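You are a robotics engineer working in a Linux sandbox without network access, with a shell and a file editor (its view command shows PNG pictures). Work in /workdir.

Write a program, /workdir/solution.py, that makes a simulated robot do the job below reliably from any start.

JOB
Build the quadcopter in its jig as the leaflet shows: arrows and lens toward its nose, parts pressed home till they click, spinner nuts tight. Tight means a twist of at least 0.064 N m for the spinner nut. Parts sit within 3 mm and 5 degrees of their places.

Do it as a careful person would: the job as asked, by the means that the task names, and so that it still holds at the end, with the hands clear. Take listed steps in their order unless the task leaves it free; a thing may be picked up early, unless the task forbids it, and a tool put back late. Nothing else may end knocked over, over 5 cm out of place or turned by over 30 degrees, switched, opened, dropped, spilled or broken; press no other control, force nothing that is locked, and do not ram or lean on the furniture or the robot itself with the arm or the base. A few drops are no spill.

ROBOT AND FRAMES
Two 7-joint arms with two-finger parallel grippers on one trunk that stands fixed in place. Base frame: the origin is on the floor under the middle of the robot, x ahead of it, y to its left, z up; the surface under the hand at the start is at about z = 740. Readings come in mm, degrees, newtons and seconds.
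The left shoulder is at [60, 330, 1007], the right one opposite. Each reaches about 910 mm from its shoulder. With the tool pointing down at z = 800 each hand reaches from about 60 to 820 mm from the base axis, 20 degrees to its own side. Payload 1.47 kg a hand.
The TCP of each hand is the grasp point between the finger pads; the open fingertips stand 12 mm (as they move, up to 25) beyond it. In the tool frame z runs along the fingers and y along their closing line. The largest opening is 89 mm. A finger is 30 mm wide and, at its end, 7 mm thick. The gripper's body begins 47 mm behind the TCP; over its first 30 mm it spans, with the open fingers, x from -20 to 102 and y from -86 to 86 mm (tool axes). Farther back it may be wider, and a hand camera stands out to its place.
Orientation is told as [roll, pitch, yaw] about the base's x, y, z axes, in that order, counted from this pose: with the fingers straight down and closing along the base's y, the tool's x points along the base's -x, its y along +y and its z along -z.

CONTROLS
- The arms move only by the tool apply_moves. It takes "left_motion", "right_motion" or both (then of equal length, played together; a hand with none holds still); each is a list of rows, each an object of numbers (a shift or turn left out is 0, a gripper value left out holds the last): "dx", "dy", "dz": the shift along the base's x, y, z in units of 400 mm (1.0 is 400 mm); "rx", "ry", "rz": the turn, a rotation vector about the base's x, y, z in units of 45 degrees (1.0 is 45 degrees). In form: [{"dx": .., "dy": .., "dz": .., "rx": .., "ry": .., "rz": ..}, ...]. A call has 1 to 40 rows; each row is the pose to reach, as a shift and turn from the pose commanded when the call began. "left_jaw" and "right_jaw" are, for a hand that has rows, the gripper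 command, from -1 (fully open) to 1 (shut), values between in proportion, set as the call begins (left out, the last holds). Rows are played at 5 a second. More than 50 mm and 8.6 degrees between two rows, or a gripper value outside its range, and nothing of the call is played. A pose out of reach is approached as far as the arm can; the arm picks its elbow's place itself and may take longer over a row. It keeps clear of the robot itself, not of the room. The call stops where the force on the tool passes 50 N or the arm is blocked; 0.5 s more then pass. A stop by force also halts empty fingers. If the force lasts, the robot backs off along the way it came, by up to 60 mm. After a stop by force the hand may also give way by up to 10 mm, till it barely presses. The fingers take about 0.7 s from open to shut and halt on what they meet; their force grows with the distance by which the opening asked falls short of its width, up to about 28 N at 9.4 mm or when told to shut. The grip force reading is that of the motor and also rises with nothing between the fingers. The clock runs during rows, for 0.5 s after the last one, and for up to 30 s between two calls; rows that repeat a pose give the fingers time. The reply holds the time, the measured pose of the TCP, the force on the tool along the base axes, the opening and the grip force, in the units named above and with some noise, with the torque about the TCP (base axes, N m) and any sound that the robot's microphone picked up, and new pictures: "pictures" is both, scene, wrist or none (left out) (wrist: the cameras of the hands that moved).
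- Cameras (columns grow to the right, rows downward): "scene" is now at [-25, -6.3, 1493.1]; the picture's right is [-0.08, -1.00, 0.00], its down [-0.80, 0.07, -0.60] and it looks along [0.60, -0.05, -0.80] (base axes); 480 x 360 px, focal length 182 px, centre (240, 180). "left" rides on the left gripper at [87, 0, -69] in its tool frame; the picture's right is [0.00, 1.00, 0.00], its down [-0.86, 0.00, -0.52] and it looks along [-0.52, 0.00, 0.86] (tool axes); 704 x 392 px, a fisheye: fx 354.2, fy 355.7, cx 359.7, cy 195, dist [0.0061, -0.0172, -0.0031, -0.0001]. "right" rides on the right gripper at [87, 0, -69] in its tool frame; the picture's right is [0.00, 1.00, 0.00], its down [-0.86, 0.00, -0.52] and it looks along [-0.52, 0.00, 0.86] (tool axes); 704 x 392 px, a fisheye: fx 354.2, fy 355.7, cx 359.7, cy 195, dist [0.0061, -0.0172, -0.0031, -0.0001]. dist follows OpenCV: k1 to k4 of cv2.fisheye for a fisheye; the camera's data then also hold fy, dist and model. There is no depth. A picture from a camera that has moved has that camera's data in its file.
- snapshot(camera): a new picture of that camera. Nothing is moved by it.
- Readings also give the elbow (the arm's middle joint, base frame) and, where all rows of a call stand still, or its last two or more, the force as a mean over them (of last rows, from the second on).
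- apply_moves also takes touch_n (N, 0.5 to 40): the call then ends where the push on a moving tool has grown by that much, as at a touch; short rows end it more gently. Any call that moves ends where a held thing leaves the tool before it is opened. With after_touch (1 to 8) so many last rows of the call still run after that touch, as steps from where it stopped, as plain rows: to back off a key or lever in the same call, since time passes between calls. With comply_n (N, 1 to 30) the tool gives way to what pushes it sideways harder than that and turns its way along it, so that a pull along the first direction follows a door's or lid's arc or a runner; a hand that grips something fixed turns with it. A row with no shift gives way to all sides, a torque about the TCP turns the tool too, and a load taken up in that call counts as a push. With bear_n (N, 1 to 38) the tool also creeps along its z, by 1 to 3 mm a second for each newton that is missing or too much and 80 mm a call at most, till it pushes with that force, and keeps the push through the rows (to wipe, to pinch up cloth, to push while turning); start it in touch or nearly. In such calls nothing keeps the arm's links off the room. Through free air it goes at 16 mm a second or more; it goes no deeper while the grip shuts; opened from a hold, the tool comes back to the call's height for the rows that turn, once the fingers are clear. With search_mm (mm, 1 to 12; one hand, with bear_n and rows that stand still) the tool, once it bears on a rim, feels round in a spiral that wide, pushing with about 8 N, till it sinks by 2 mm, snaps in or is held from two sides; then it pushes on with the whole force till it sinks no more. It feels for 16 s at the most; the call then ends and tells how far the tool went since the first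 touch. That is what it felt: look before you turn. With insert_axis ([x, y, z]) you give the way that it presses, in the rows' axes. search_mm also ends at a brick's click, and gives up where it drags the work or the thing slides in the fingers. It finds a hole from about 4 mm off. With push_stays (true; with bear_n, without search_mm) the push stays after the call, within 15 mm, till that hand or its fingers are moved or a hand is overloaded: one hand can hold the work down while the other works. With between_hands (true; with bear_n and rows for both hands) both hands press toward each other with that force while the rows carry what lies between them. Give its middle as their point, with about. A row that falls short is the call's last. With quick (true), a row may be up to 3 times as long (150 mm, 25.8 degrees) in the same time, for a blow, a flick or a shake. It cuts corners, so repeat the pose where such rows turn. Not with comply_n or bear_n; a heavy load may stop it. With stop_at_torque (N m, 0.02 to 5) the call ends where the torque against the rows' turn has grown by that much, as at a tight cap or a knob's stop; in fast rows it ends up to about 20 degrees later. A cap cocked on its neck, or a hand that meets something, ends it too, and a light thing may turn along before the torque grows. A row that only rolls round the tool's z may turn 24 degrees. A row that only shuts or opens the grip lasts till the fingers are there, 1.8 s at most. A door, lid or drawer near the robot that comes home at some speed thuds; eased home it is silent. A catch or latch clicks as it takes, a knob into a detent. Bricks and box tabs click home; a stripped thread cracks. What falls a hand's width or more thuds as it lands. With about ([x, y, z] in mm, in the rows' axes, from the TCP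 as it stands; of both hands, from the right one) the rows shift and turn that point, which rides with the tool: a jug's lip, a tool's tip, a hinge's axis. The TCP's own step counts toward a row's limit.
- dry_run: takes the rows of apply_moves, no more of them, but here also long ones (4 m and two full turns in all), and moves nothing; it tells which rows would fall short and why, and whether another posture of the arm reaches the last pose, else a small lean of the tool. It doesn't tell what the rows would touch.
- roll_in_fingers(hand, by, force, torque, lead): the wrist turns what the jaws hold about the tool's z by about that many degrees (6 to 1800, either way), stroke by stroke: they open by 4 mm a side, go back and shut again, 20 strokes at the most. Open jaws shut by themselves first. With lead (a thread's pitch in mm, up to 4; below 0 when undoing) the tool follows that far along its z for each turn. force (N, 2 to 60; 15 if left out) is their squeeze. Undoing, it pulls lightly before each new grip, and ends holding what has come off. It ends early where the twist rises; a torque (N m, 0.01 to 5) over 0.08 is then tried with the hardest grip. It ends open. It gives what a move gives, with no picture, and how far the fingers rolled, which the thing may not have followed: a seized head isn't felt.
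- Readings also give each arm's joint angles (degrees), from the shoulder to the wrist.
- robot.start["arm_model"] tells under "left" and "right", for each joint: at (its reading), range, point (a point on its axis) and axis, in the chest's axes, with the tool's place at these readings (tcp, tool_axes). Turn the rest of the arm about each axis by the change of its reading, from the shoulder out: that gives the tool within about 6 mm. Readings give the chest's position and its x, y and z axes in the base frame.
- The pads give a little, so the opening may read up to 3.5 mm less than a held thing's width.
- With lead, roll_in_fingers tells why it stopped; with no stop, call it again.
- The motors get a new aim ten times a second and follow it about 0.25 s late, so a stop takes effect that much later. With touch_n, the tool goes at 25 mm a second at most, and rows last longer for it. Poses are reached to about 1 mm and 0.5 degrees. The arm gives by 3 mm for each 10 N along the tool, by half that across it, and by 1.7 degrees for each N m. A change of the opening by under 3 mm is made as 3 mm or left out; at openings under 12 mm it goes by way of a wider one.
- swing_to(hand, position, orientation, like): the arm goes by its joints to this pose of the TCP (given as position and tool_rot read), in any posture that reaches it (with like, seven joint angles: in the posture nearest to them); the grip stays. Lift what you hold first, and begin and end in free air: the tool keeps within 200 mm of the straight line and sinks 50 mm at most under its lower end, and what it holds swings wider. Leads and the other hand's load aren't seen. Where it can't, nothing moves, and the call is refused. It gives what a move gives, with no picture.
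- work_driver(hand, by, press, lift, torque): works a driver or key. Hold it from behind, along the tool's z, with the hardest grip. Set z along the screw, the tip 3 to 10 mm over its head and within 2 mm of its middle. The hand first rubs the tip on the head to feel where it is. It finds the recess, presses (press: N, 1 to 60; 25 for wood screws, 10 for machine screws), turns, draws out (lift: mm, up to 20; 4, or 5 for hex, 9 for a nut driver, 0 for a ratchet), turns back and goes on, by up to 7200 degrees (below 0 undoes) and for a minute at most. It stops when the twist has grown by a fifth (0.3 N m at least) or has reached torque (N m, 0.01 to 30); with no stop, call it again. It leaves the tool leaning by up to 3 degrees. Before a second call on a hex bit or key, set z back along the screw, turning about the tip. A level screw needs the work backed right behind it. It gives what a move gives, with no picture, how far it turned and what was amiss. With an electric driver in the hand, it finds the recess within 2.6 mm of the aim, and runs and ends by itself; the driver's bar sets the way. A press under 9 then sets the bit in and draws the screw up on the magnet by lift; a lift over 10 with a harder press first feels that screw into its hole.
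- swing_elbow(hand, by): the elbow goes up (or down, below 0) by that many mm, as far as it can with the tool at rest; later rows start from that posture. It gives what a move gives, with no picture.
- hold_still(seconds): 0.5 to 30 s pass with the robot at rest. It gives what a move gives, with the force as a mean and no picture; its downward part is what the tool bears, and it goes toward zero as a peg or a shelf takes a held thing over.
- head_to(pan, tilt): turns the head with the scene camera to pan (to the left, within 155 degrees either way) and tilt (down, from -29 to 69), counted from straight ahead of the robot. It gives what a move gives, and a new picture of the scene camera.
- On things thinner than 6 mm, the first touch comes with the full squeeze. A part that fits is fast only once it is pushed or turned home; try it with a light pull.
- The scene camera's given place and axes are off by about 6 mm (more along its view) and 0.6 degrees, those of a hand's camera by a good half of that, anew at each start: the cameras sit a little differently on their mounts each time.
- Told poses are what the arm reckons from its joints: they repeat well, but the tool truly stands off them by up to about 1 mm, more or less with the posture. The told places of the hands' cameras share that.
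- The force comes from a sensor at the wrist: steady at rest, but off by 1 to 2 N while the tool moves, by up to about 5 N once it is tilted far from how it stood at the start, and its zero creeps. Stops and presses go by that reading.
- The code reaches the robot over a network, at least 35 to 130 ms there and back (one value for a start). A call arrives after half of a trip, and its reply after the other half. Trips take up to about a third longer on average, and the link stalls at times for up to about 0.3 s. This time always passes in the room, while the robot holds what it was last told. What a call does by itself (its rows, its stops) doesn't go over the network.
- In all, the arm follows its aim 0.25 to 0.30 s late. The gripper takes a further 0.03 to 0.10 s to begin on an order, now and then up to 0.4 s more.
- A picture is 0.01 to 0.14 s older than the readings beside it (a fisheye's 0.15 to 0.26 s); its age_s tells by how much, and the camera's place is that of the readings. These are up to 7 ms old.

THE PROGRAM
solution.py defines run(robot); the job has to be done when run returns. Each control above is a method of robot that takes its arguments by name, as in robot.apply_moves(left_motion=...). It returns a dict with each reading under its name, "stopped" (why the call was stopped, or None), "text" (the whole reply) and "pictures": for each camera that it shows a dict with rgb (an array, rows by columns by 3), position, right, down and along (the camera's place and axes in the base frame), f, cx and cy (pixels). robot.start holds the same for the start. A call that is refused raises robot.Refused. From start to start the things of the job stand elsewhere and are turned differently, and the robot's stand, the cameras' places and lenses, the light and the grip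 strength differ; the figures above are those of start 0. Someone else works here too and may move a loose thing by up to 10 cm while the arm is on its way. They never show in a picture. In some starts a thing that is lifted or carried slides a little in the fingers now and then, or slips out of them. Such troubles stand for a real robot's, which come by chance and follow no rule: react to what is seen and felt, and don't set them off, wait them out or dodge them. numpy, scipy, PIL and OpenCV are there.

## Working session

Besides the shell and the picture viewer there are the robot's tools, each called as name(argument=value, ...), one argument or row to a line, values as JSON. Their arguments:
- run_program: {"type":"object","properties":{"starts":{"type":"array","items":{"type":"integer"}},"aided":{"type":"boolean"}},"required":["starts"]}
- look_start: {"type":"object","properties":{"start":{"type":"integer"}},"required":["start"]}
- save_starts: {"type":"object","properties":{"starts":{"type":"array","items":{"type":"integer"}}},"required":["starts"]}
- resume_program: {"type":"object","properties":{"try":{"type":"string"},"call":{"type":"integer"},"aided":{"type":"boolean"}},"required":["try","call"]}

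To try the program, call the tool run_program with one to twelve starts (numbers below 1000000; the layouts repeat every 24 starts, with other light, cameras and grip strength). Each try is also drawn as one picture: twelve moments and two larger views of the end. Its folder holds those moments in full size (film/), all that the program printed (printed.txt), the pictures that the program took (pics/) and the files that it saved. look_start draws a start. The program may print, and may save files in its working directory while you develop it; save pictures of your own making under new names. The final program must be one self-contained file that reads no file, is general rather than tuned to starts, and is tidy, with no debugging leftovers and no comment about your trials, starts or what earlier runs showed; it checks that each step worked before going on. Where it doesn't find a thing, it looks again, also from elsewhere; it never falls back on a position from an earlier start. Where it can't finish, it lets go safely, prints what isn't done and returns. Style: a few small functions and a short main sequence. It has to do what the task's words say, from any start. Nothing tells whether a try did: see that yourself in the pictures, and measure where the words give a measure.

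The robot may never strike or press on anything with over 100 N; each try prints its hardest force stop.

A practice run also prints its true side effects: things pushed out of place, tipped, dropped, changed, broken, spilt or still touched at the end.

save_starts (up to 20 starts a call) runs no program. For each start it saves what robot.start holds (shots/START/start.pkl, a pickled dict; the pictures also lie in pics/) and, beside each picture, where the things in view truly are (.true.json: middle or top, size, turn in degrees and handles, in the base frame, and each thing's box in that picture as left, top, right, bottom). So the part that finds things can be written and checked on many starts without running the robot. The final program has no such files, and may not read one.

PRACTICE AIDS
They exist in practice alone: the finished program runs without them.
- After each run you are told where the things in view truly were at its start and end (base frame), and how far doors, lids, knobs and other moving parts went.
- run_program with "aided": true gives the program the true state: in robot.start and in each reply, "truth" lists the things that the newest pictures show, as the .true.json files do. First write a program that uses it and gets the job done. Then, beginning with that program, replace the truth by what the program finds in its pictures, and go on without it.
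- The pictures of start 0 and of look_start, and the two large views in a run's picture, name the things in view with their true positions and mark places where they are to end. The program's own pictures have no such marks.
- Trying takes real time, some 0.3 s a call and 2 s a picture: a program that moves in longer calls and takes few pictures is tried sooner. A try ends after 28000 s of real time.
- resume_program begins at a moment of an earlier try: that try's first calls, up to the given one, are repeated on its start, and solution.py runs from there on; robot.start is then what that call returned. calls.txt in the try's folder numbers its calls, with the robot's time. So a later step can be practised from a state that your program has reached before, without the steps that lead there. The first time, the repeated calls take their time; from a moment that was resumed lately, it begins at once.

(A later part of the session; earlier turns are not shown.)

```bash
cd /workdir; cat src/10_geometry.py src/20_shapes.py src/25_parts.py
```

```text
"""Builds the quadcopter in its jig, step by step as its leaflet shows.

Parts are found by fitting their shapes to the pictures of the hand cameras. Each one is picked up,
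set down and taken again until it is upright and within reach, then fitted, pressed home and checked.
Lengths are in mm and angles in degrees. A pose is a 4 x 4 matrix.
"""
from collections import Counter, namedtuple
from contextlib import suppress
from copy import copy
from functools import cache, cached_property
from itertools import chain, pairwise, product

import cv2
import numpy as np
from scipy import ndimage
from scipy.spatial import ConvexHull, cKDTree
from scipy.spatial.transform import Rotation

TABLE = 740.0
UP = np.array([0.0, 0.0, 1.0])
LEVEL = np.eye(4)


# ---------------------------------------------------------------- poses

def dot(u, v):
    return (u * v).sum(-1, keepdims=True)


def unit(v):
    return v / (np.sqrt(dot(v, v)) + 1e-12)


def shift(x=0.0, y=0.0, z=0.0):
    pose = np.eye(4)
    pose[:3, 3] = x, y, z
    return pose


def turn(x=0.0, y=0.0, z=0.0):
    """The pose that turns by this rotation vector."""
    pose = np.eye(4)
    pose[:3, :3] = cv2.Rodrigues(np.radians([x, y, z]))[0]
    return pose


def raised(pose, by):
    return shift(z=by) @ pose


def inverse(pose):
    return np.linalg.inv(pose)


def carry(pose, points):
    return np.asarray(points) @ pose[:3, :3].T + pose[:3, 3]


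def turn_between(a, b):
    """The rotation vector, in base axes, that takes pose a to pose b."""
    return Rotation.from_matrix(b[:3, :3] @ a[:3, :3].T).as_rotvec(degrees=True)


def angle(u, v):
    return np.degrees(np.arccos(np.clip(unit(u) @ unit(v), -1, 1)))


def distance(a, b):
    return np.linalg.norm(a[:3, 3] - b[:3, 3])


def twist(a, b):
    return np.linalg.norm(turn_between(a, b))


def lean(poses):
    """How far tools lean from pointing straight down."""
    return np.degrees(np.arccos(np.clip(-poses[..., 2, 2], -1, 1)))


def heading(v):
    return np.degrees(np.arctan2(v[1], v[0]))


DOWN = turn(y=180)


def pose_of(position, orientation):
    pose = shift(*position)
    pose[:3, :3] = Rotation.from_euler("xyz", orientation, degrees=True).as_matrix()
    return pose @ DOWN


def orientation_of(pose):
    return Rotation.from_matrix((pose @ DOWN)[:3, :3]).as_euler("xyz", degrees=True)


# ---------------------------------------------------------------- shapes

def box(x, y, z):
    """The corners of a box. Each argument is a span, or a size that is centred on zero."""
    return np.array(list(product(*[(-s / 2, s / 2) if np.isscalar(s) else s for s in (x, y, z)])), float)


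def lathe(*profile, x=0.0, y=0.0, sides=24):
    """The corners of a round body, from pairs of radius and height."""
    around = np.arange(sides) * 2 * np.pi / sides
    return np.array([(x + r * np.cos(a), y + r * np.sin(a), z) for r, z in profile for a in around])


def rod(radius, z0, z1, **where):
    return lathe((radius, z0), (radius, z1), **where)


def film(z):
    """The span of a mark that is painted on a face at this height."""
    return z - 0.2, z + 0.2


def along(a, b, pitch):
    n = max(1, round(np.linalg.norm(b - a) / pitch))
    return a + (b - a) * ((np.arange(n) + 0.5) / n)[:, None]


class Solid:
    """A convex body of one colour. One without a colour only hides things and stands in the way."""

    def __init__(self, colour, corners):
        self.colour, self.hull = colour, ConvexHull(corners)
        self.corners = corners[self.hull.vertices]
        self.planes = np.unique(self.hull.equations.round(6), axis=0)
        self.middle = (corners.min(0) + corners.max(0)) / 2
        self.radius = np.linalg.norm(corners - self.middle, axis=1).max()
        self.painted = self.hull.volume < 0.21 * self.hull.area

    def edges(self, pitch):
        """Points along the edges, each with its tangent, the normals of its two faces and the way inward."""
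        hull = self.hull
        for i, (corners, others) in enumerate(zip(hull.simplices, hull.neighbors)):
            for k, j in enumerate(others):
                n, m = hull.equations[i, :3], hull.equations[j, :3]
                if j > i and n @ m < 0.9999:
                    a, b = hull.points[np.delete(corners, k)]
                    if np.linalg.norm(b - a) > 0.5:
                        yield from ((p, unit(b - a), n, m, unit(self.middle - p)) for p in along(a, b, pitch))

    def skin(self, pitch):
        """Points spread evenly over the surface, each with its normal."""
        a, b, c = self.hull.points[self.hull.simplices].transpose(1, 0, 2)
        area = np.cumsum(np.linalg.norm(np.cross(b - a, c - a), axis=1) / 2)
        k = np.arange(max(8, int(area[-1] / pitch ** 2))) + 0.5
        face = np.searchsorted(area, k / len(k) * area[-1])
        u, v = np.sqrt(k * 0.7549 % 1)[:, None], (k * 0.5698 % 1)[:, None]
        return np.stack([a[face] * (1 - u) + b[face] * u * (1 - v) + c[face] * u * v, self.hull.equations[face, :3]], 1)

    def hides(self, eye, points):
        """Which of the points lie behind or within this body, seen from the eye."""
        ray, to = points - eye, self.middle - eye
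        hidden = (ray @ to) ** 2 > (to @ to - self.radius ** 2) * (ray * ray).sum(1)
        if hidden.any():
            rate = ray[hidden] @ self.planes[:, :3].T + 1e-9
            cut = -(self.planes[:, :3] @ eye + self.planes[:, 3] + 0.1) / rate
            hidden[hidden] = np.where(rate < 0, cut, 0).max(1) < np.where(rate > 0, np.minimum(cut, 1), 1).min(1)
        return hidden

    def depth(self, points):
        """How far within this body the points lie; below zero outside it."""
        return -(points @ self.planes[:, :3].T + self.planes[:, 3]).max(1)


class Shape:
    """A set of convex bodies, sampled to be compared with pictures and with the gripper."""

    def __init__(self, *bodies, pitch=1.5):
        self.solids = [Solid(*body) for body in bodies]
        self.corners = np.vstack([solid.corners for solid in self.solids])
        self.middle = (self.corners.min(0) + self.corners.max(0)) / 2
        self.radius = np.linalg.norm(self.corners - self.middle, axis=1).max()
        self.edges, self.edge_colours, self.painted = self.bare([np.array(list(s.edges(pitch))) for s in self.solids])
        self.skin, self.skin_colours, self.marks = self.bare([solid.skin(1.5 * pitch) for solid in self.solids])
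        self.surface = np.vstack([self.edges[:, 0], self.skin[:, 0]])

    def bare(self, samples):
        """Those samples of the bodies that no other body covers, with their colours and whether they are paint."""
        owner = np.repeat(np.arange(len(samples)), [len(rows) for rows in samples])
        rows = np.concatenate(samples)
        bare = np.all([(owner == k) | (solid.depth(rows[:, 0]) < 0.01) for k, solid in enumerate(self.solids)], 0)
        colours = np.array([COLOURS.index(solid.colour) if solid.colour else -1 for solid in self.solids])
        return rows[bare], colours[owner[bare]], np.array([solid.painted for solid in self.solids])[owner[bare]]

    def hides(self, eye, points):
        return np.any([solid.hides(eye, points) for solid in self.solids], 0)

    def outline(self, eye):
        """The edges that show from the eye: points, tangents, ways inward, colours, and whether the colour ends."""
        points, tangents, n, m, inward = self.edges.transpose(1, 0, 2)
        sight = unit(eye - points)
        a, b, sharp = dot(sight, n)[:, 0], dot(sight, m)[:, 0], dot(n, m) < 0.6
        shows = ((a * b < 0) | (sharp[:, 0] & (a > 0.15) & (b > 0.15))) & (self.edge_colours >= 0)
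        shows[shows] = ~self.hides(eye, points[shows])
        tangents = np.where(sharp, tangents, unit(np.cross(n + m, sight)))
        return [rows[shows] for rows in (points, tangents, inward, self.edge_colours, (a * b < 0) | self.painted)]

    def faces(self, eye):
        """The points of the skin that show from the eye, their normals, colours, and whether they belong to a mark."""
        points, normals = self.skin.transpose(1, 0, 2)
        shows = (dot(unit(eye - points), normals)[:, 0] > 0.3) & (self.skin_colours >= 0)
        shows[shows] = ~self.hides(eye, points[shows])
        return [rows[shows] for rows in (points, normals, self.skin_colours, self.marks)]


# ---------------------------------------------------------------- the kit

# Hue, its tolerance and the least saturation, in a picture that is balanced on the table's colour.
HUES = {"red": (3, 9, 0.22), "orange": (22, 8, 0.25), "yellow": (47, 12, 0.14), "green": (130, 20, 0.12),
        "teal": (187, 14, 0.1), "blue": (221, 14, 0.14), "purple": (258, 16, 0.1), "pink": (318, 24, 0.1),
        "wood": (30, 22, 0.05)}
COLOURS = [*HUES, "black", "grey", "white", "silver", "chrome", "ribbed", "bold"]
QUARTERS = list(product((1, -1), (1, -1)))


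def arrow(x, z, size=1.0):
    head = np.array([(x + size * a, size * b, c) for a, b in ((13, 0), (4.5, 7), (4.5, -7)) for c in film(z)])
    return ("white", head), ("white", box((x - 3.5 * size, x + 4.5 * size), 5.6 * size, film(z)))


def board(colour):
    holes = [("black", rod(2.1, *film(z), x=15.25 * i, y=15.25 * j, sides=10)) for i, j in QUARTERS for z in (0, 8)]
    return Shape((colour, box(39.7, 39.7, (0, 8))), *arrow(0.4, 8), *holes)


def propeller(colour, pitch):
    oval = lathe(*[(np.sin(a), np.cos(a)) for a in np.linspace(0.2, np.pi - 0.2, 9)], sides=8)[:, ::-1] * (21, 6.8, 0.9)
    blades = [(colour, carry(turn(z=side) @ shift(24.2, 0, 4) @ turn(x=pitch), oval)) for side in (0, 180)]
    return Shape((colour, rod(6.5, 0, 8)), *[(None, rod(2.8, *film(z), sides=10)) for z in (0, 8)], *blades)


def frame_bodies():
    yield "grey", box(127, 50, (23, 28))
    for x, size, colour in ((50, (24, 24), "orange"), (-50, (27, 23), "grey")):
        yield colour, box((x - size[0] / 2, x + size[0] / 2), size[1], (27.5, 33))
        yield None, box((x - size[0] / 2 + 2, x + size[0] / 2 - 2), size[1] - 4, film(33))
    for i, j in QUARTERS:
        yield "grey", carry(shift(20 * i, 18 * j) @ turn(z=heading((46 * i, 56 * j))), box((0, 62), 13, (23, 27.8)))
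        yield "orange" if i > 0 else "grey", rod(15.7, 23, 34, x=66 * i, y=74 * j)
        yield None, rod(12.3, *film(34), x=66 * i, y=74 * j)
        yield "red", rod(3.5, 27.5, 53.5, x=32 * i, y=20 * j, sides=12)
        yield None, rod(2, 53, 61, x=32 * i, y=20 * j, sides=6)
        yield None, rod(1.6, 27.5, 50.5, x=15.25 * i, y=15.25 * j, sides=6)


FRAME = Shape(*frame_bodies(), pitch=2.5)
JIG = Shape((None, box(176, 192, (0, 10))), pitch=3)
RACK = Shape(("wood", box(260, 80, (0, 6))), (None, rod(8.5, 5, 17, x=-109, y=-20, sides=12)),
             *[(None, rod(r, 5, z, x=x, sides=8)) for x in (109, 59, 9, -41) for r, z in ((4.5, 16), (2, 21))],
             pitch=2.5)
MOTOR = Shape(("blue", rod(11.9, 7.5, 18.1)), ("black", rod(11.7, 0, 6.7)), (None, rod(11.2, 6, 20)),
              ("silver", rod(2.3, 19.5, 36, sides=12)))
RECEIVER = Shape(("purple", box(21.6, 17.5, (0, 17.8))), ("white", box(4.5, 9, film(17.8))))
CAMERA = Shape(("white", box(18.8, 18.8, (0, 20.8))), ("black", carry(shift(z=12.5) @ turn(y=90), rod(6, 9, 17.5))))
DECK = Shape(("orange", box(134, 50, (0, 5))), *arrow(56, 5, 0.75),
             *[("black", rod(2.6, *film(z), x=12 + 32 * i, y=20 * j, sides=10)) for i, j in QUARTERS for z in (0, 5)],
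             (None, box((-13, 50), 33, (4.5, 9.3))), (None, rod(13.7, 4.5, 9.4, x=-30, sides=12)),
             (None, rod(7, 4.5, 11, x=-55.5, sides=12)), pitch=2.5)
ANTENNA = Shape(("red", lathe((2.8, 40), (8, 44), (8, 56), (6, 58))), ("black", rod(2, 15.5, 41, sides=12)),
                ("yellow", rod(4.9, 0, 15.8)))
PUCK = Shape(("grey", rod(11, 0, 15.7)), ("wood", rod(7.2, *film(15.7))))
BATTERY = Shape(("yellow", box(57.5, 27.6, (0, 21.6))),
                *[("black", box(x, 27.2, film(21.6))) for x in ((-28.5, -23.4), (23.4, 28.5))], pitch=2)
NUT = Shape(("ribbed", rod(7.8, 0, 11.5)), ("black", rod(2.5, *film(0), sides=10)),
            ("chrome", lathe(*[(7 * np.cos(a), 11.3 + 7.7 * np.sin(a)) for a in np.linspace(0, 1.35, 5)], sides=16)),
            pitch=1.2)

UPRIGHT, LYING, ON_SIDE, OVER = LEVEL, turn(y=90), turn(x=90), turn(y=180)
ONE_WAY, TWO_WAYS, ROUND = [LEVEL], [LEVEL, turn(z=180)], [turn(z=a) for a in range(0, 360, 10)]

# shape: the first body of it is the one to look for. twins: the turns that leave it the same.
# pinches: the ways to grip it, each as the closing axis and the box between the pads.
# entry: how far above its seat it meets the seat's rim or pins. clicks: whether a catch holds it there.
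# supplied: the ways in which it may be laid out, each as a tilt and the height of what it lies on.
# tumbled: other tilts in which it may come to rest. rocking: tilts from which it falls upright.
Kind = namedtuple("Kind", "name shape twins pinches entry clicks supplied tumbled rocking",
                  defaults=(True, [(UPRIGHT, 0)], [OVER, LYING, ON_SIDE], []))
BOARD_PINCHES = [("y", box(30, 39.7, (1, 7))), ("x", box(39.7, 30, (1, 7)))]
PROPELLER_PINCHES = [("y", box(0, 13, (1, 7))), ("z", box(7, 7, (0, 8))),
                     ("y", box((22, 26), 13, (2.3, 5.7))), ("z", box((26, 30), 8, (2, 6)))]
ON_RACK = [(UPRIGHT, 6), (UPRIGHT, 16), (ON_SIDE, 6), (UPRIGHT, 0)]
ROCKING = [turn(y=a) for a in (14, -14, 22, -22)]
KINDS = {kind.name: kind for kind in (
    Kind("motor", MOTOR, ROUND, [("y", box(0, 24, (1, 18))), ("z", box(2, 2, (0, 36)))], 6,
         supplied=[(LYING, 0)], tumbled=[UPRIGHT], rocking=ROCKING),
    Kind("speed controller", board("red"), ONE_WAY, BOARD_PINCHES, 19.5, clicks=False),
    Kind("flight controller", board("teal"), ONE_WAY, BOARD_PINCHES, 11.5),
    Kind("receiver", RECEIVER, TWO_WAYS,
         [("y", box(18, 17.5, (2, 16))), ("x", box(21.6, 14, (2, 16))), ("z", box(18, 14, (0, 17.8)))], 5),
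    Kind("camera", CAMERA, ONE_WAY,
         [("y", box(16, 18.8, (2, 19))), ("z", box(16, 16, (0, 20.8))), ("x", box((-9.4, 17.5), 6, (9.5, 15.5)))], 5,
         tumbled=[OVER, turn(y=-90), ON_SIDE, turn(x=-90)]),
    Kind("deck", DECK, ONE_WAY, [("y", box(30, 50, (0.5, 4.5)))], 7.5, supplied=[(UPRIGHT, 10)], tumbled=[UPRIGHT]),
    Kind("antenna", ANTENNA, ROUND, [("y", box(0, 16, (44, 56))), ("z", box(4, 4, (0, 58)))], 6,
         supplied=[(turn(y=86), 0)], tumbled=[]),
    Kind("puck", PUCK, ROUND, [("y", box(0, 22, (2, 14))), ("z", box(14, 14, (0, 15.7)))], 4.4,
         tumbled=[OVER, LYING], rocking=ROCKING),
    Kind("battery", BATTERY, TWO_WAYS,
         [("y", box(40, 27.6, (2, 20))), ("x", box(57.5, 22, (2, 20))), ("z", box(40, 22, (0, 21.6)))], 4.3,
         tumbled=[OVER, ON_SIDE]),
    *[Kind(f"{colour} propeller", propeller(colour, pitch), TWO_WAYS, PROPELLER_PINCHES, 16, clicks=False,
           supplied=ON_RACK, tumbled=[ON_SIDE]) for colour, pitch in (("pink", -15), ("green", 15))],
    Kind("nut", NUT, ROUND, [("y", box(0, 15.6, (1, 11))), ("z", box(2, 2, (0, 19)))], 8, clicks=False,
         supplied=[(LYING, 0)], tumbled=[UPRIGHT], rocking=ROCKING),
)}

# The steps of the leaflet: for each, its parts with their seats in the frame's axes, whose x points to the nose.
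ARM_ENDS = [(66 * i, 74 * j) for i, j in QUARTERS]
LEAFLET = [
    [("motor", shift(x, y, 28)) for x, y in ARM_ENDS],
    [("speed controller", shift(0, 0, 31))],
    [("flight controller", shift(0, 0, 39))],
    [("receiver", shift(-50, 0, 28))],
    [("camera", shift(50, 0, 28))],
    [("deck", shift(-12, 0, 53.5))],
    [("puck", shift(-42, 0, 58.5))],
    [("antenna", shift(-67.5, 0, 58.5))],
    [("battery", shift(6, 0, 58.5))],
    [("pink propeller" if x * y > 0 else "green propeller", shift(x, y, 48) @ turn(z=heading((x, y)) + 90))
     for x, y in ARM_ENDS],
    [("nut", shift(x, y, 56)) for x, y in ARM_ENDS],
]
SEATS = list(chain(*LEAFLET))
```

```bash
cd /workdir; cat src/30_arm.py src/40_vision.py
```

```text
# ---------------------------------------------------------------- arms

SHOULDERS = {"left": np.array([60.0, 330.0, 1007.0]), "right": np.array([60.0, -330.0, 1007.0])}
UPPER_ARM, FOREARM, WRIST = (52.5, 293.0), (77.5, 342.5), (76.0, 246.8)
FULL_OPENING, STANDOFF = 89.0, 50
OUTWARD = turn(z=180) @ DOWN


class Setback(Exception):
    """A step did not work; the message says how."""


def joint_angles(side, poses):
    """The joint angles for tool poses, with the elbow straight up, and how much reach is left over."""
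    x, z, target = poses[..., :3, 0], poses[..., :3, 2], poses[..., :3, 3] - SHOULDERS[side]
    upper, lower = np.hypot(*UPPER_ARM), np.hypot(*FOREARM)
    forearm = unit(target)
    for _ in range(12):
        across = unit(forearm - dot(forearm, z) * z)
        wrist = target - WRIST[1] * z - WRIST[0] * across
        span = np.sqrt(dot(wrist, wrist))
        pan, slope = np.arctan2(wrist[..., 1:2], wrist[..., :1]), np.arccos(wrist[..., 2:] / span)
        bends = [np.arccos(np.clip((a * a + span * span - b * b) / (2 * a * span), -1, 1))
                 for a, b in ((upper, lower), (lower, upper))]
        first, second = slope - bends[0] - np.arctan2(*UPPER_ARM), slope + bends[1] + np.arctan2(*FOREARM)
        forearm = np.concatenate([np.sin(second) * np.cos(pan), np.sin(second) * np.sin(pan), np.cos(second)], -1)
    level = np.concatenate([-np.sin(pan), np.cos(pan), 0 * pan], -1)
    hinge, hand = unit(np.cross(forearm, z)), -1 if side == "left" else 1
    swivel = np.arctan2(dot(np.cross(level, hinge), forearm), dot(level, hinge))
    roll = np.arctan2(dot(np.cross(across, x), z), dot(across, x))
    angles = [hand * pan, first, 0 * pan, second - first, hand * swivel, np.arccos(dot(forearm, z)), hand * roll]
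    return np.degrees(np.concatenate(angles, -1)), upper + lower - span[..., 0]


def strain(side, poses):
    """How near tool poses take the arm to its limits: 0 at ease, and infinite where they are out of reach."""
    angles, spare = joint_angles(side, poses)
    wrist = abs(angles[..., 4::2]).max(-1)
    nearness = np.clip([(30 - spare) / 24, (spare - 340) / 60, (40 - angles[..., 5]) / 28, (wrist - 90) / 72], 0, None)
    return np.where(nearness.max(0) < 1, (nearness ** 2).sum(0), np.inf)


def tool_pose(side, angles):
    """The tool pose for joint angles with the elbow straight up."""
    pan, first, _, bend, swivel, wrist, roll = angles * (np.array([-1, 1, 1, 1, -1, 1, -1]) if side == "left" else 1)
    elbow = shift(*SHOULDERS[side]) @ turn(z=pan) @ turn(y=first) @ shift(UPPER_ARM[0], 0, UPPER_ARM[1])
    forearm = elbow @ turn(y=bend) @ shift(-FOREARM[0], 0, FOREARM[1]) @ turn(z=swivel)
    return forearm @ turn(y=wrist) @ shift(-WRIST[0], 0, WRIST[1]) @ turn(z=roll + 180)


def facing(side, point, tilt, roll):
    """The tool pose at a point that leans this far away from the shoulder and is rolled this far."""
    return shift(*point) @ turn(z=heading(point - SHOULDERS[side])) @ turn(y=-tilt) @ turn(z=roll) @ OUTWARD


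def steps(a, b, pace):
    """Poses on the straight way from a to b, a row apart."""
    way, spin = b[:3, 3] - a[:3, 3], turn_between(a, b)
    n = int(max(distance(a, b) / pace, twist(a, b) / 8)) + 1
    return [shift(*a[:3, 3] + way * k / n) @ turn(*spin * k / n) @ shift(*-a[:3, 3]) @ a for k in range(1, n + 1)]


def fingertips(opening):
    """How far the fingertips stand beyond the TCP at this opening."""
    return np.sqrt(55 ** 2 - ((opening - 18) / 2) ** 2) - 29.7


def camera_pose(picture):
    pose = shift(*picture["position"])
    pose[:3, :3] = Rotation.from_matrix(np.column_stack([picture[axis] for axis in ("right", "down", "along")])).as_matrix()
    return pose


def gripper_boxes(opening, shut=None):
    """Spans in tool axes of the boxes that hold the fingers, as they shut to a width, their links, body and camera."""
    shut = opening if shut is None else shut
    tip, inner, pad = max(fingertips(opening), fingertips(shut)), shut / 2, opening / 2
    finger = [(15.3, inner, pad + 7, tip - 17, tip), (15.3, inner, pad + 12.5, tip - 62, tip - 17),
              (16, min(inner + 5, 15), pad + 31, -50, tip - 42), (8, 30, 0.73 * pad + 54, -68, -30)]
    pair = [((-x, x), sorted((side * y0, side * y1)), (z0, z1)) for x, y0, y1, z0, z1 in finger for side in (1, -1)]
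    return pair + [((-30, 30), (-54, 54), (-80, -44)), ((-38, 38), (-54, 54), (-260, -80)),
                   ((-57, 0), (-25, 25), (-120, -80)), ((30, 109), (-18, 18), (-125, -60))]


class Hand:
    """One arm with its gripper and camera."""

    def __init__(self, robot, side):
        self.robot, self.side = robot, side
        self.aim, self.mount, self.cast, self.load, self.clicked = LEVEL, LEVEL, None, None, False
        self.note(robot.start)
        self.lens = inverse(self.pose) @ camera_pose(robot.start["pictures"][side])
        self.home = shift(*SHOULDERS[side]) @ shift(290) @ OUTWARD

    def note(self, reply):
        read = lambda name: np.array(reply[f"{self.side}_{name}"])
        self.pose = pose_of(read("position"), read("tool_rot"))
        self.opening, self.force = float(read("grip_width")), read("ft_force")
        self.reply, self.stopped = reply, reply["stopped"]
        self.clicked |= any(sound in str(reply.get("heard")) for sound in ("snap", "click"))
        if self.stopped or distance(self.pose, self.aim) > 3 or twist(self.pose, self.aim) > 2:
            self.aim = self.pose

    @property
    def holding(self):
        return self.load is not None and self.opening > max(self.load - 3.5, 0.3)

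    @property
    def dropped(self):
        return self.load is not None and not self.holding

    def insist(self):
        if self.dropped:
            raise Setback("it slipped out of the fingers")
        if self.stopped:
            raise Setback(f"the {self.side} arm was stopped: {self.stopped}")

    def play(self, poses, opening=None, **options):
        """One call of apply_moves through these poses."""
        rows = [np.r_[(pose[:3, 3] - self.aim[:3, 3]) / 400, turn_between(self.aim, pose) / 45] for pose in poses]
        options[self.side + "_motion"] = [dict(zip(("dx", "dy", "dz", "rx", "ry", "rz"), row.tolist())) for row in rows]
        if opening is not None:
            options[self.side + "_jaw"] = float(np.clip(1 - 2 * opening / FULL_OPENING, -1, 1))
        try:
            reply = self.robot.apply_moves(**options)
        except self.robot.Refused as refusal:
            raise Setback(f"a move was refused: {refusal}") from refusal
        self.aim = poses[-1]
        self.note(reply)

    def move(self, *goals, pace=40, rest=0, **options):
        """Moves through free air, by straight ways between the goals."""
        poses = [pose for a, b in zip((self.aim, *goals), goals) for pose in steps(a, b, pace)] + [goals[-1]] * rest
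        for first in range(0, len(poses), 40):
            self.play(poses[first:first + 40], **options)
            self.insist()

    def swing(self, goal, angles=None):
        """Goes to the goal by the joints, into the posture with the elbow straight up."""
        angles = joint_angles(self.side, goal)[0] if angles is None else angles
        try:
            reply = self.robot.swing_to(hand=self.side, position=goal[:3, 3].tolist(),
                                        orientation=orientation_of(goal).tolist(), like=angles.tolist())
        except self.robot.Refused:
            return self.move(goal)
        self.aim = goal
        self.note(reply)
        self.insist()

    def settle(self, goal):
        """Comes to rest at the goal, as exactly as the readings allow."""
        self.move(goal, pace=15, rest=2)
        for _ in range(3):
            miss = goal[:3, 3] - self.pose[:3, 3]
            if np.linalg.norm(miss) < 0.3:
                return
            self.move(shift(*miss) @ self.aim, rest=1)
        if distance(goal, self.pose) > 1.5:
            raise Setback(f"the {self.side} arm falls short of its aim")

    def grip(self, opening):
        self.load = None
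        self.play([self.aim] * 3, opening=opening)

    def close_on(self, least, most):
        """Shuts the fingers, and tells whether they hold something of about this width."""
        self.play([self.aim] * 5, opening=0)
        self.load = max(least, self.opening)
        return self.holding and self.opening < most + 2

    def withdraw(self, opening=None):
        """Opens the fingers this far, and draws them back along their length."""
        if opening:
            self.grip(opening)
        self.move(self.aim @ shift(z=-STANDOFF), pace=15)

    def feel(self, way, force=4):
        """Moves this way until the tool touches something, and tells whether it did."""
        self.play(steps(self.aim, shift(*way) @ self.aim, max(2, np.linalg.norm(way) / 39)), touch_n=force)
        return bool(self.stopped)

    def press(self, forces, zero, **options):
        """Bears straight down, harder and harder until something clicks, then eases off. Zero is the idle reading."""
        bear = lambda force, **how: self.play([self.aim] * 8, insert_axis=[0, 0, -1], bear_n=max(1, force + zero), **how)
        for force in forces:
            if not self.clicked:
                bear(force, **options or dict(comply_n=2))
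        bear(1, comply_n=1)
        self.aim = self.pose

    def screw(self, torque, lead):
        """Turns what lies between the fingers clockwise, and tells whether the twist rose to the torque."""
        for _ in range(5):
            self.note(self.robot.roll_in_fingers(hand=self.side, by=720, force=15, torque=torque, lead=lead))
            self.aim = self.pose
            if self.stopped:
                return "torque asked" in self.stopped
        return False

    def picture(self):
        self.play([self.aim] * 2, pictures="wrist")
        return self.reply["pictures"][self.side]

    def look(self):
        return View(self, self.picture(), self.opening)


# ---------------------------------------------------------------- pictures

EDGE_MAPS = len(COLOURS)
BEARINGS = 12
CHROMA = np.float32([[1, 0], [-0.5, 0.866], [-0.5, -0.866]])
WARM = np.float32([0.8, 0.6])


def ramp(value, low, high):
    return np.clip((value - low) / (high - low), 0, 1)


def blur(image, sigma):
    return cv2.GaussianBlur(image, (0, 0), sigma)


def disc(size):
    return cv2.getStructuringElement(cv2.MORPH_ELLIPSE, (size, size))


def tint_of(rgb):
    """Colour without brightness, as two values whose angle is the hue."""
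    return rgb @ CHROMA / (rgb.sum(-1, keepdims=True) + 6)


def slopes(image):
    return [cv2.Sobel(image, cv2.CV_32F, *order, scale=1 / 8) for order in ((1, 0), (0, 1))]


def table_colour(rgb, cast):
    """For each pixel, the colour that the bare table has around it."""
    small = cv2.resize(rgb, None, fx=0.25, fy=0.25, interpolation=cv2.INTER_AREA)
    tint, steep = tint_of(small / cast), np.hypot(*slopes(np.log(small.sum(2) + 20)))
    plain = np.exp(-dot(tint, tint) / 0.05 ** 2 - (steep[..., None] / 0.06) ** 2) * (small.sum(2, keepdims=True) > 120)
    layers = np.dstack([small * plain, plain]).astype(np.float32)
    layers = blur(layers, 4) + 0.1 * blur(layers, 14) + 1e-3 * np.float32([*cast * np.median(small), 1])
    return cv2.resize(layers[..., :3] / layers[..., 3:], rgb.shape[1::-1])


def colour_maps(rgb):
    """How well each pixel matches each of the colours; the picture is given as a multiple of the table's."""
    tint, level = tint_of(blur(rgb, 0.7) * 120), rgb.mean(2)
    saturation, hue = cv2.cartToPolar(tint[..., 0], tint[..., 1], angleInDegrees=True)
    for middle, tolerance, least in HUES.values():
        match = ramp(abs((hue - middle + 180) % 360 - 180), 1.6 * tolerance, 0.6 * tolerance)
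        yield match * ramp(saturation, 0.5 * least, 1.2 * least) * ramp(level, 0.08, 0.2)
    cool = -tint @ WARM
    neutral = ramp(saturation, 0.24, 0.16) * ramp(abs(tint @ (WARM[::-1] * (1, -1))), 0.07, 0.035)
    yield ramp(level, 0.55, 0.35) * ramp(saturation * level, 0.11, 0.06)
    yield neutral * ramp(cool, 0.01, 0.06)
    yield neutral * ramp(cool + 0.12 * np.maximum(level - 1, 0), 0, 0.05) * ramp(level, 0.4, 0.55)
    yield neutral * ramp(cool + 0.08 * abs(level - 0.9), 0, 0.04) * ramp(level, 0.3, 0.5)
    yield from [neutral * ramp(cool + 0.1 * np.maximum(level - 1, 0), 0.003, 0.035) * ramp(level, 0.3, 0.5)] * 2
    yield np.maximum(ramp(saturation, 0.14, 0.24), ramp(level, 0.35, 0.2))


def edge_maps(rgb):
    """How strong an edge each pixel has, for each bearing of its normal."""
    gx, gy = slopes(np.dstack([np.log(rgb.mean(2) + 15), 2.5 * tint_of(blur(rgb, 0.7) + 8)]))
    xx, xy, yy = (blur(dot(a, b)[..., 0], 0.8) for a, b in ((gx, gx), (gx, gy), (gy, gy)))
    for a in np.arange(BEARINGS) * 2 * np.pi / BEARINGS:
        energy = np.maximum((xx - yy) * float(np.cos(a)) + 2 * xy * float(np.sin(a)) - 0.5 * (xx + yy), 0) * 2
        yield np.sqrt(energy) / (np.sqrt(xx + yy) + 0.035)


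class View:
    """A picture of a hand camera, with the means to compare it with shapes."""

    def __init__(self, hand, picture, opening):
        self.hand, self.picture, self.opening = hand, picture, opening
        self.told = camera_pose(picture)
        self.size = np.array(picture["rgb"].shape[1::-1])
        self.rgb = blur(picture["rgb"].astype(np.float32), 0.65)
        self.clear = np.zeros(self.size[::-1], np.uint8)
        cv2.circle(self.clear, (int(picture["cx"]), int(picture["cy"])), 345, 1, -1)
        self.clear[[0, -1]] = 0
        fingers = [box(*spans) for spans in gripper_boxes(opening)[:8]]
        self.clear = self.masked([(self.told @ inverse(hand.lens), corners) for corners in fingers])

    @property
    def camera(self):
        return self.told @ self.hand.mount

    @cached_property
    def maps(self):
        layers = chain(colour_maps(self.rgb / table_colour(self.rgb, self.hand.cast)), edge_maps(self.rgb))
        return np.array([(255 * layer).astype(np.uint8) for layer in layers]) * self.clear

    @cached_property
    def plain(self):
        """The pixels that are smooth and of the table's colour."""
        tint = tint_of(blur(self.rgb, 1.2) / self.hand.cast)
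        return (dot(tint, tint)[..., 0] < 0.09 ** 2) & (tint @ WARM > -0.035) & (self.maps[EDGE_MAPS:].max(0) < 110)

    def masked(self, bodies):
        """The mask of usable pixels, less those that show these bodies, each given as a pose and its corners."""
        mask = self.clear.copy()
        for pose, corners in bodies:
            cv2.fillConvexPoly(mask, cv2.convexHull(self.pixels(pose, corners).round().astype(np.int32)), 0)
        return np.minimum(self.clear, cv2.erode(mask | (1 - self.clear), np.ones((5, 5), np.uint8)))

    def without(self, things):
        """This view, blind where it shows one of the things."""
        view = copy(self)
        view.clear = self.masked([(thing.pose, solid.corners) for thing in things for solid in thing.shape.solids])
        view.maps, view.plain = self.maps * view.clear, self.plain
        return view

    def bare(self):
        """The pixels that belong to a wide stretch of bare table."""
        stretches = ndimage.label(cv2.erode(self.plain * self.clear, disc(9)))[0]
        wide = (np.bincount(stretches.ravel())[stretches] > 6000) & (stretches > 0)
        return cv2.dilate(wide.astype(np.uint8), disc(11))

    def pixels(self, pose, points):
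        """Where the points of a thing at this pose lie in the picture."""
        lens = self.picture
        x, y, z = np.moveaxis(carry(inverse(self.camera) @ pose, points), -1, 0)
        off = np.hypot(x, y) + 1e-9
        a = np.minimum(np.arctan2(off, z), 1.4)
        scale = a * np.polyval([*lens["dist"][::-1], 1], a * a) / off
        return np.stack([lens["cx"] + lens["f"] * scale * x, lens["cy"] + lens["fy"] * scale * y], -1)

    def eye(self, pose):
        return (inverse(pose) @ self.camera)[:3, 3]

    def range_to(self, points):
        return np.linalg.norm(points - self.camera[:3, 3], axis=-1)

    def sample(self, layers, pixels, index=()):
        u, v = np.moveaxis(np.clip(pixels + 0.5, 0, self.size - 1).astype(int), -1, 0)
        return layers[(*index, v, u)]

    def shows(self, pose, points):
        return self.sample(self.clear, self.pixels(pose, points)) > 0

    def outline(self, shape, pose):
        """The edges to expect: points, pixels, outward normals, colours, and whether the colour ends there."""
        rows = shape.outline(self.eye(pose))
        shown = self.shows(pose, rows[0])
        points, tangents, inward, colours, ends = (column[shown] for column in rows)
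        pixels = self.pixels(pose, points)
        normals = unit(self.pixels(pose, points + 0.1 * tangents) - pixels)[:, ::-1] * (1, -1)
        normals *= np.where(dot(normals, self.pixels(pose, points + 0.1 * inward) - pixels) > 0, -1, 1)
        return points, pixels, normals, colours, ends

    def template(self, shape, pose):
        """What to expect of a shape here: pixels, the map to read at each and its weight; and the share that shows."""
        _, pixels, normals, colours, ends = self.outline(shape, pose)
        faces = shape.faces(self.eye(pose))
        shown = self.shows(pose, faces[0])
        if shown.sum() < 5 or ends.sum() < 5:
            return np.zeros((0, 2)), np.zeros(0, int), np.zeros(0), 0
        skin = self.mirror_terms if shape is NUT else self.paint_terms
        terms = [(pixels, edge_map(normals), 1 + ends, 0.5), (pixels + 3.5 * normals, colours, ends, -0.3),
                 *skin(shape, pose, *(column[shown] for column in faces))]
        rows = [(at[share > 0], np.broadcast_to(maps, len(at))[share > 0], weight * share[share > 0] / max(share.sum(), 2))
                for at, maps, share, weight in terms]
        return *(np.concatenate(column) for column in zip(*rows)), shown.mean()

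    def paint_terms(self, shape, pose, points, _, paint, marks):
        """What speaks for a painted skin: each of its colours, and marks that stand out from the ground colour."""
        pixels, ground = self.pixels(pose, points), COLOURS.index(shape.solids[0].colour)
        yield pixels, paint, np.bincount(paint)[paint] ** -0.5, 0.5
        for colour in set(paint[marks]) if ground in paint else []:
            yield pixels, ground, paint == ground, 0.2
            yield pixels, ground, marks & (paint == colour), -0.2

    def mirror_terms(self, _, pose, points, normals, paint, marks):
        """What speaks for a ribbed, polished skin: it is cool where it mirrors the ceiling, and nowhere bold."""
        pixels, sight = self.pixels(pose, points), unit(self.eye(pose) - points)
        rise, ribbed = (2 * dot(sight, normals) * normals - sight) @ pose[2, :3], paint == COLOURS.index("ribbed")
        axis = np.diff(self.pixels(pose, [(0, 0, 0), (0, 0, 1)]), axis=0)
        ceiling, table = ramp(rise, 0.1, 0.8) * ~marks, ramp(rise, 0, -0.4)
        yield pixels, COLOURS.index("chrome"), ceiling, 0.68 - 0.26 * np.average(ribbed, weights=ceiling + 1e-6)
        yield pixels, COLOURS.index("chrome"), table, -0.3 * table.mean() ** 0.5
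        yield pixels, COLOURS.index("bold"), ~marks, -0.6
        for across, weight in ((axis[:, ::-1] * (1, -1), 0.6), (axis, -0.6)):
            yield pixels, edge_map(across), ribbed, weight * ribbed.mean()

    def edges(self, shape, pose, reach):
        """For points of the outline, the likeliest edge within reach: points, pixels found, normals and weights."""
        points, pixels, normals, colours, ends = self.outline(shape, pose)
        if len(points) < 8:
            return points, pixels, normals, np.zeros(len(points))
        offsets = np.arange(-2 * reach - 2, 2 * reach + 2.1, 0.5)
        line = pixels[:, None] + normals[:, None] * offsets[:, None]
        strip = sum(cv2.remap(self.rgb, np.float32(line + normals[:, None, ::-1] * (side, -side)), None,
                              cv2.INTER_CUBIC, borderMode=cv2.BORDER_REPLICATE) for side in (-1.3, 0, 1.3)) / 3
        step = np.linalg.norm((strip[:, 2:] - strip[:, :-2]) @ np.c_[np.full(3, 0.33), 0.8 * CHROMA], axis=2)
        step /= strip.mean((1, 2))[:, None] + 15
        before, here, after, line, offsets = step[:, :-2], step[:, 1:-1], step[:, 2:], line[:, 2:-2], offsets[2:-2]
        inner, outer = (self.sample(self.maps, line + side * normals[:, None], [colours[:, None]]) / 255 for side in (-2.2, 2.2))
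        merit = (here >= before) * (here > after) * here / (here + 0.05) * (0.25 + 0.75 * inner)
        merit *= np.where(ends[:, None], 1 - 0.6 * outer, 0.2 + 0.5 * outer) * self.sample(self.clear, line)
        best = np.arange(len(points)), (merit * np.exp(-(offsets / reach) ** 2 / 2)).argmax(1)
        finer = 0.25 * np.clip((before - after) / (before - 2 * here + after - 1e-6), -1, 1)[best]
        spacing = min(1, 150 / self.range_to(carry(pose, shape.middle)))
        return points, line[best] + normals * finer[:, None], normals, merit[best] * spacing


def edge_map(normals):
    return EDGE_MAPS + np.round(np.arctan2(normals[:, 1], normals[:, 0]) * BEARINGS / np.pi).astype(int) % BEARINGS


def nearest(views, point, count=3):
    """The views that show this point best."""
    merit = lambda view: view.shows(LEVEL, point + box(20, 20, 10)).mean() / view.range_to(point)
    return [view for view in sorted(views, key=merit, reverse=True)[:count] if merit(view)]


# ---------------------------------------------------------------- fitting shapes to pictures

ON_TABLE = (6, 6, 1e-3, 1e-3, 1e-3, 12)
ANYHOW = (6, 6, 3, 6, 6, 12)


def likeness(views, shape, pose, offsets=np.zeros((1, 3))):
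    """How well the views agree with the shape at this pose, for each offset of it: about 0 to 1."""
    middle = carry(pose, shape.middle)
    total, weight, closest = np.zeros(len(offsets)), 0, min([view.range_to(middle) for view in views], default=1)
    for view in views:
        pixels, layers, weights, share = view.template(shape, pose)
        share *= (closest / view.range_to(middle)) ** 2
        moved = view.pixels(LEVEL, middle + offsets) - view.pixels(LEVEL, middle)
        total += share * (view.sample(view.maps, pixels + moved[:, None], [layers]) @ weights) / 255
        weight += share
    return total / max(weight, 0.3)


def scan(views, shape, poses, reach, axes=np.eye(3)[:2]):
    """For each pose, the best place for the shape within reach along two axes: (likeness, pose), best first."""
    line = np.linspace(-reach, reach, 2 * int(min(8, np.ceil(reach / 1.2))) + 1)
    offsets = np.array(list(product(line, line))) @ axes
    scores = [likeness(views, shape, pose, offsets) for pose in poses]
    return ranked((score.max(), shift(*offsets[score.argmax()]) @ pose) for score, pose in zip(scores, poses))


def ranked(fits):
    return sorted(fits, key=lambda fit: -fit[0])


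def adjust(views, shape, place, spread, reaches=(4, 2.5, 1.5, 1, 1), starts=None):
    """The values for which place(values) best lays the shape's outline on edges; each stays within about its spread."""
    spread = np.array(spread, float)
    values = np.zeros(len(spread))
    for reach in reaches:
        found = [view.edges(shape, pose, reach) for view, pose in zip(views, starts or [place(values)] * len(views))]
        starts, weights = None, np.concatenate([rows[3] for rows in found])

        def misses(trial):
            pose = place(trial)
            return np.concatenate([dot(view.pixels(pose, points) - pixels, normals)[:, 0]
                                   for view, (points, pixels, normals, _) in zip(views, found)])

        miss = misses(values)
        slope = np.column_stack([(misses(values + 1e-3 * step) - miss) / 1e-3 for step in np.diag(spread)])
        change = np.zeros(len(spread))
        for width in (4 * reach, reach, 0.6 * reach, 0.6 * reach):
            trust = weights / (1 + ((miss + slope @ change) / width) ** 2) / max(1, reach) ** 2
            change = -np.linalg.solve(slope.T * trust @ slope + np.eye(len(spread)), slope.T * trust @ miss + values / spread)
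        values = values + change * spread
    return values


def nudge(pose, pivot, values, axes=LEVEL):
    """The pose shifted by the first three values and turned about a point of its own by the last three, in these axes."""
    about, basis = carry(pose, pivot), axes[:3, :3]
    return shift(*about + basis @ values[:3]) @ turn(*basis @ values[3:6]) @ shift(*-about) @ pose


def refine(views, shape, pose, spread=ON_TABLE, axes=LEVEL):
    place = lambda values: nudge(pose, shape.middle, values, axes)
    return place(adjust(views, shape, place, spread))


def climb(views, shape, pose):
    """The pose after tilting and lifting it, by ever smaller steps, wherever that makes it agree better."""
    ways = np.diag([0, 0, 0.3, 1, 1, 1])[1:]
    for size in (24, 16, 12, 8, 5):
        pose = scan(views, shape, [nudge(pose, shape.middle, size * way) for way in (*ways, *-ways[1:])], size / 3)[0][1]
    return pose


def best_fit(views, shape, poses, reach, spread=ON_TABLE, leaning=False):
    """The pose near one of these that agrees best with the views, as (likeness, pose). It may lean if need be."""
    fits = []
    for _, rough in scan(views, shape, poses, reach)[:3] if views else []:
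        near = scan(views, shape, [nudge(rough, shape.middle, (0, 0, 0, 0, 0, a)) for a in (-4, 0, 4)], 2.4)[0][1]
        fits.append((0, refine(views, shape, near, spread)))
        if leaning:
            fits.append((0.04, refine(views, shape, climb(views, shape, rough), ANYHOW)))
    return ranked([(likeness(views, shape, pose)[0] - doubt, pose) for doubt, pose in fits] + [(0, poses[0])])[0]
```

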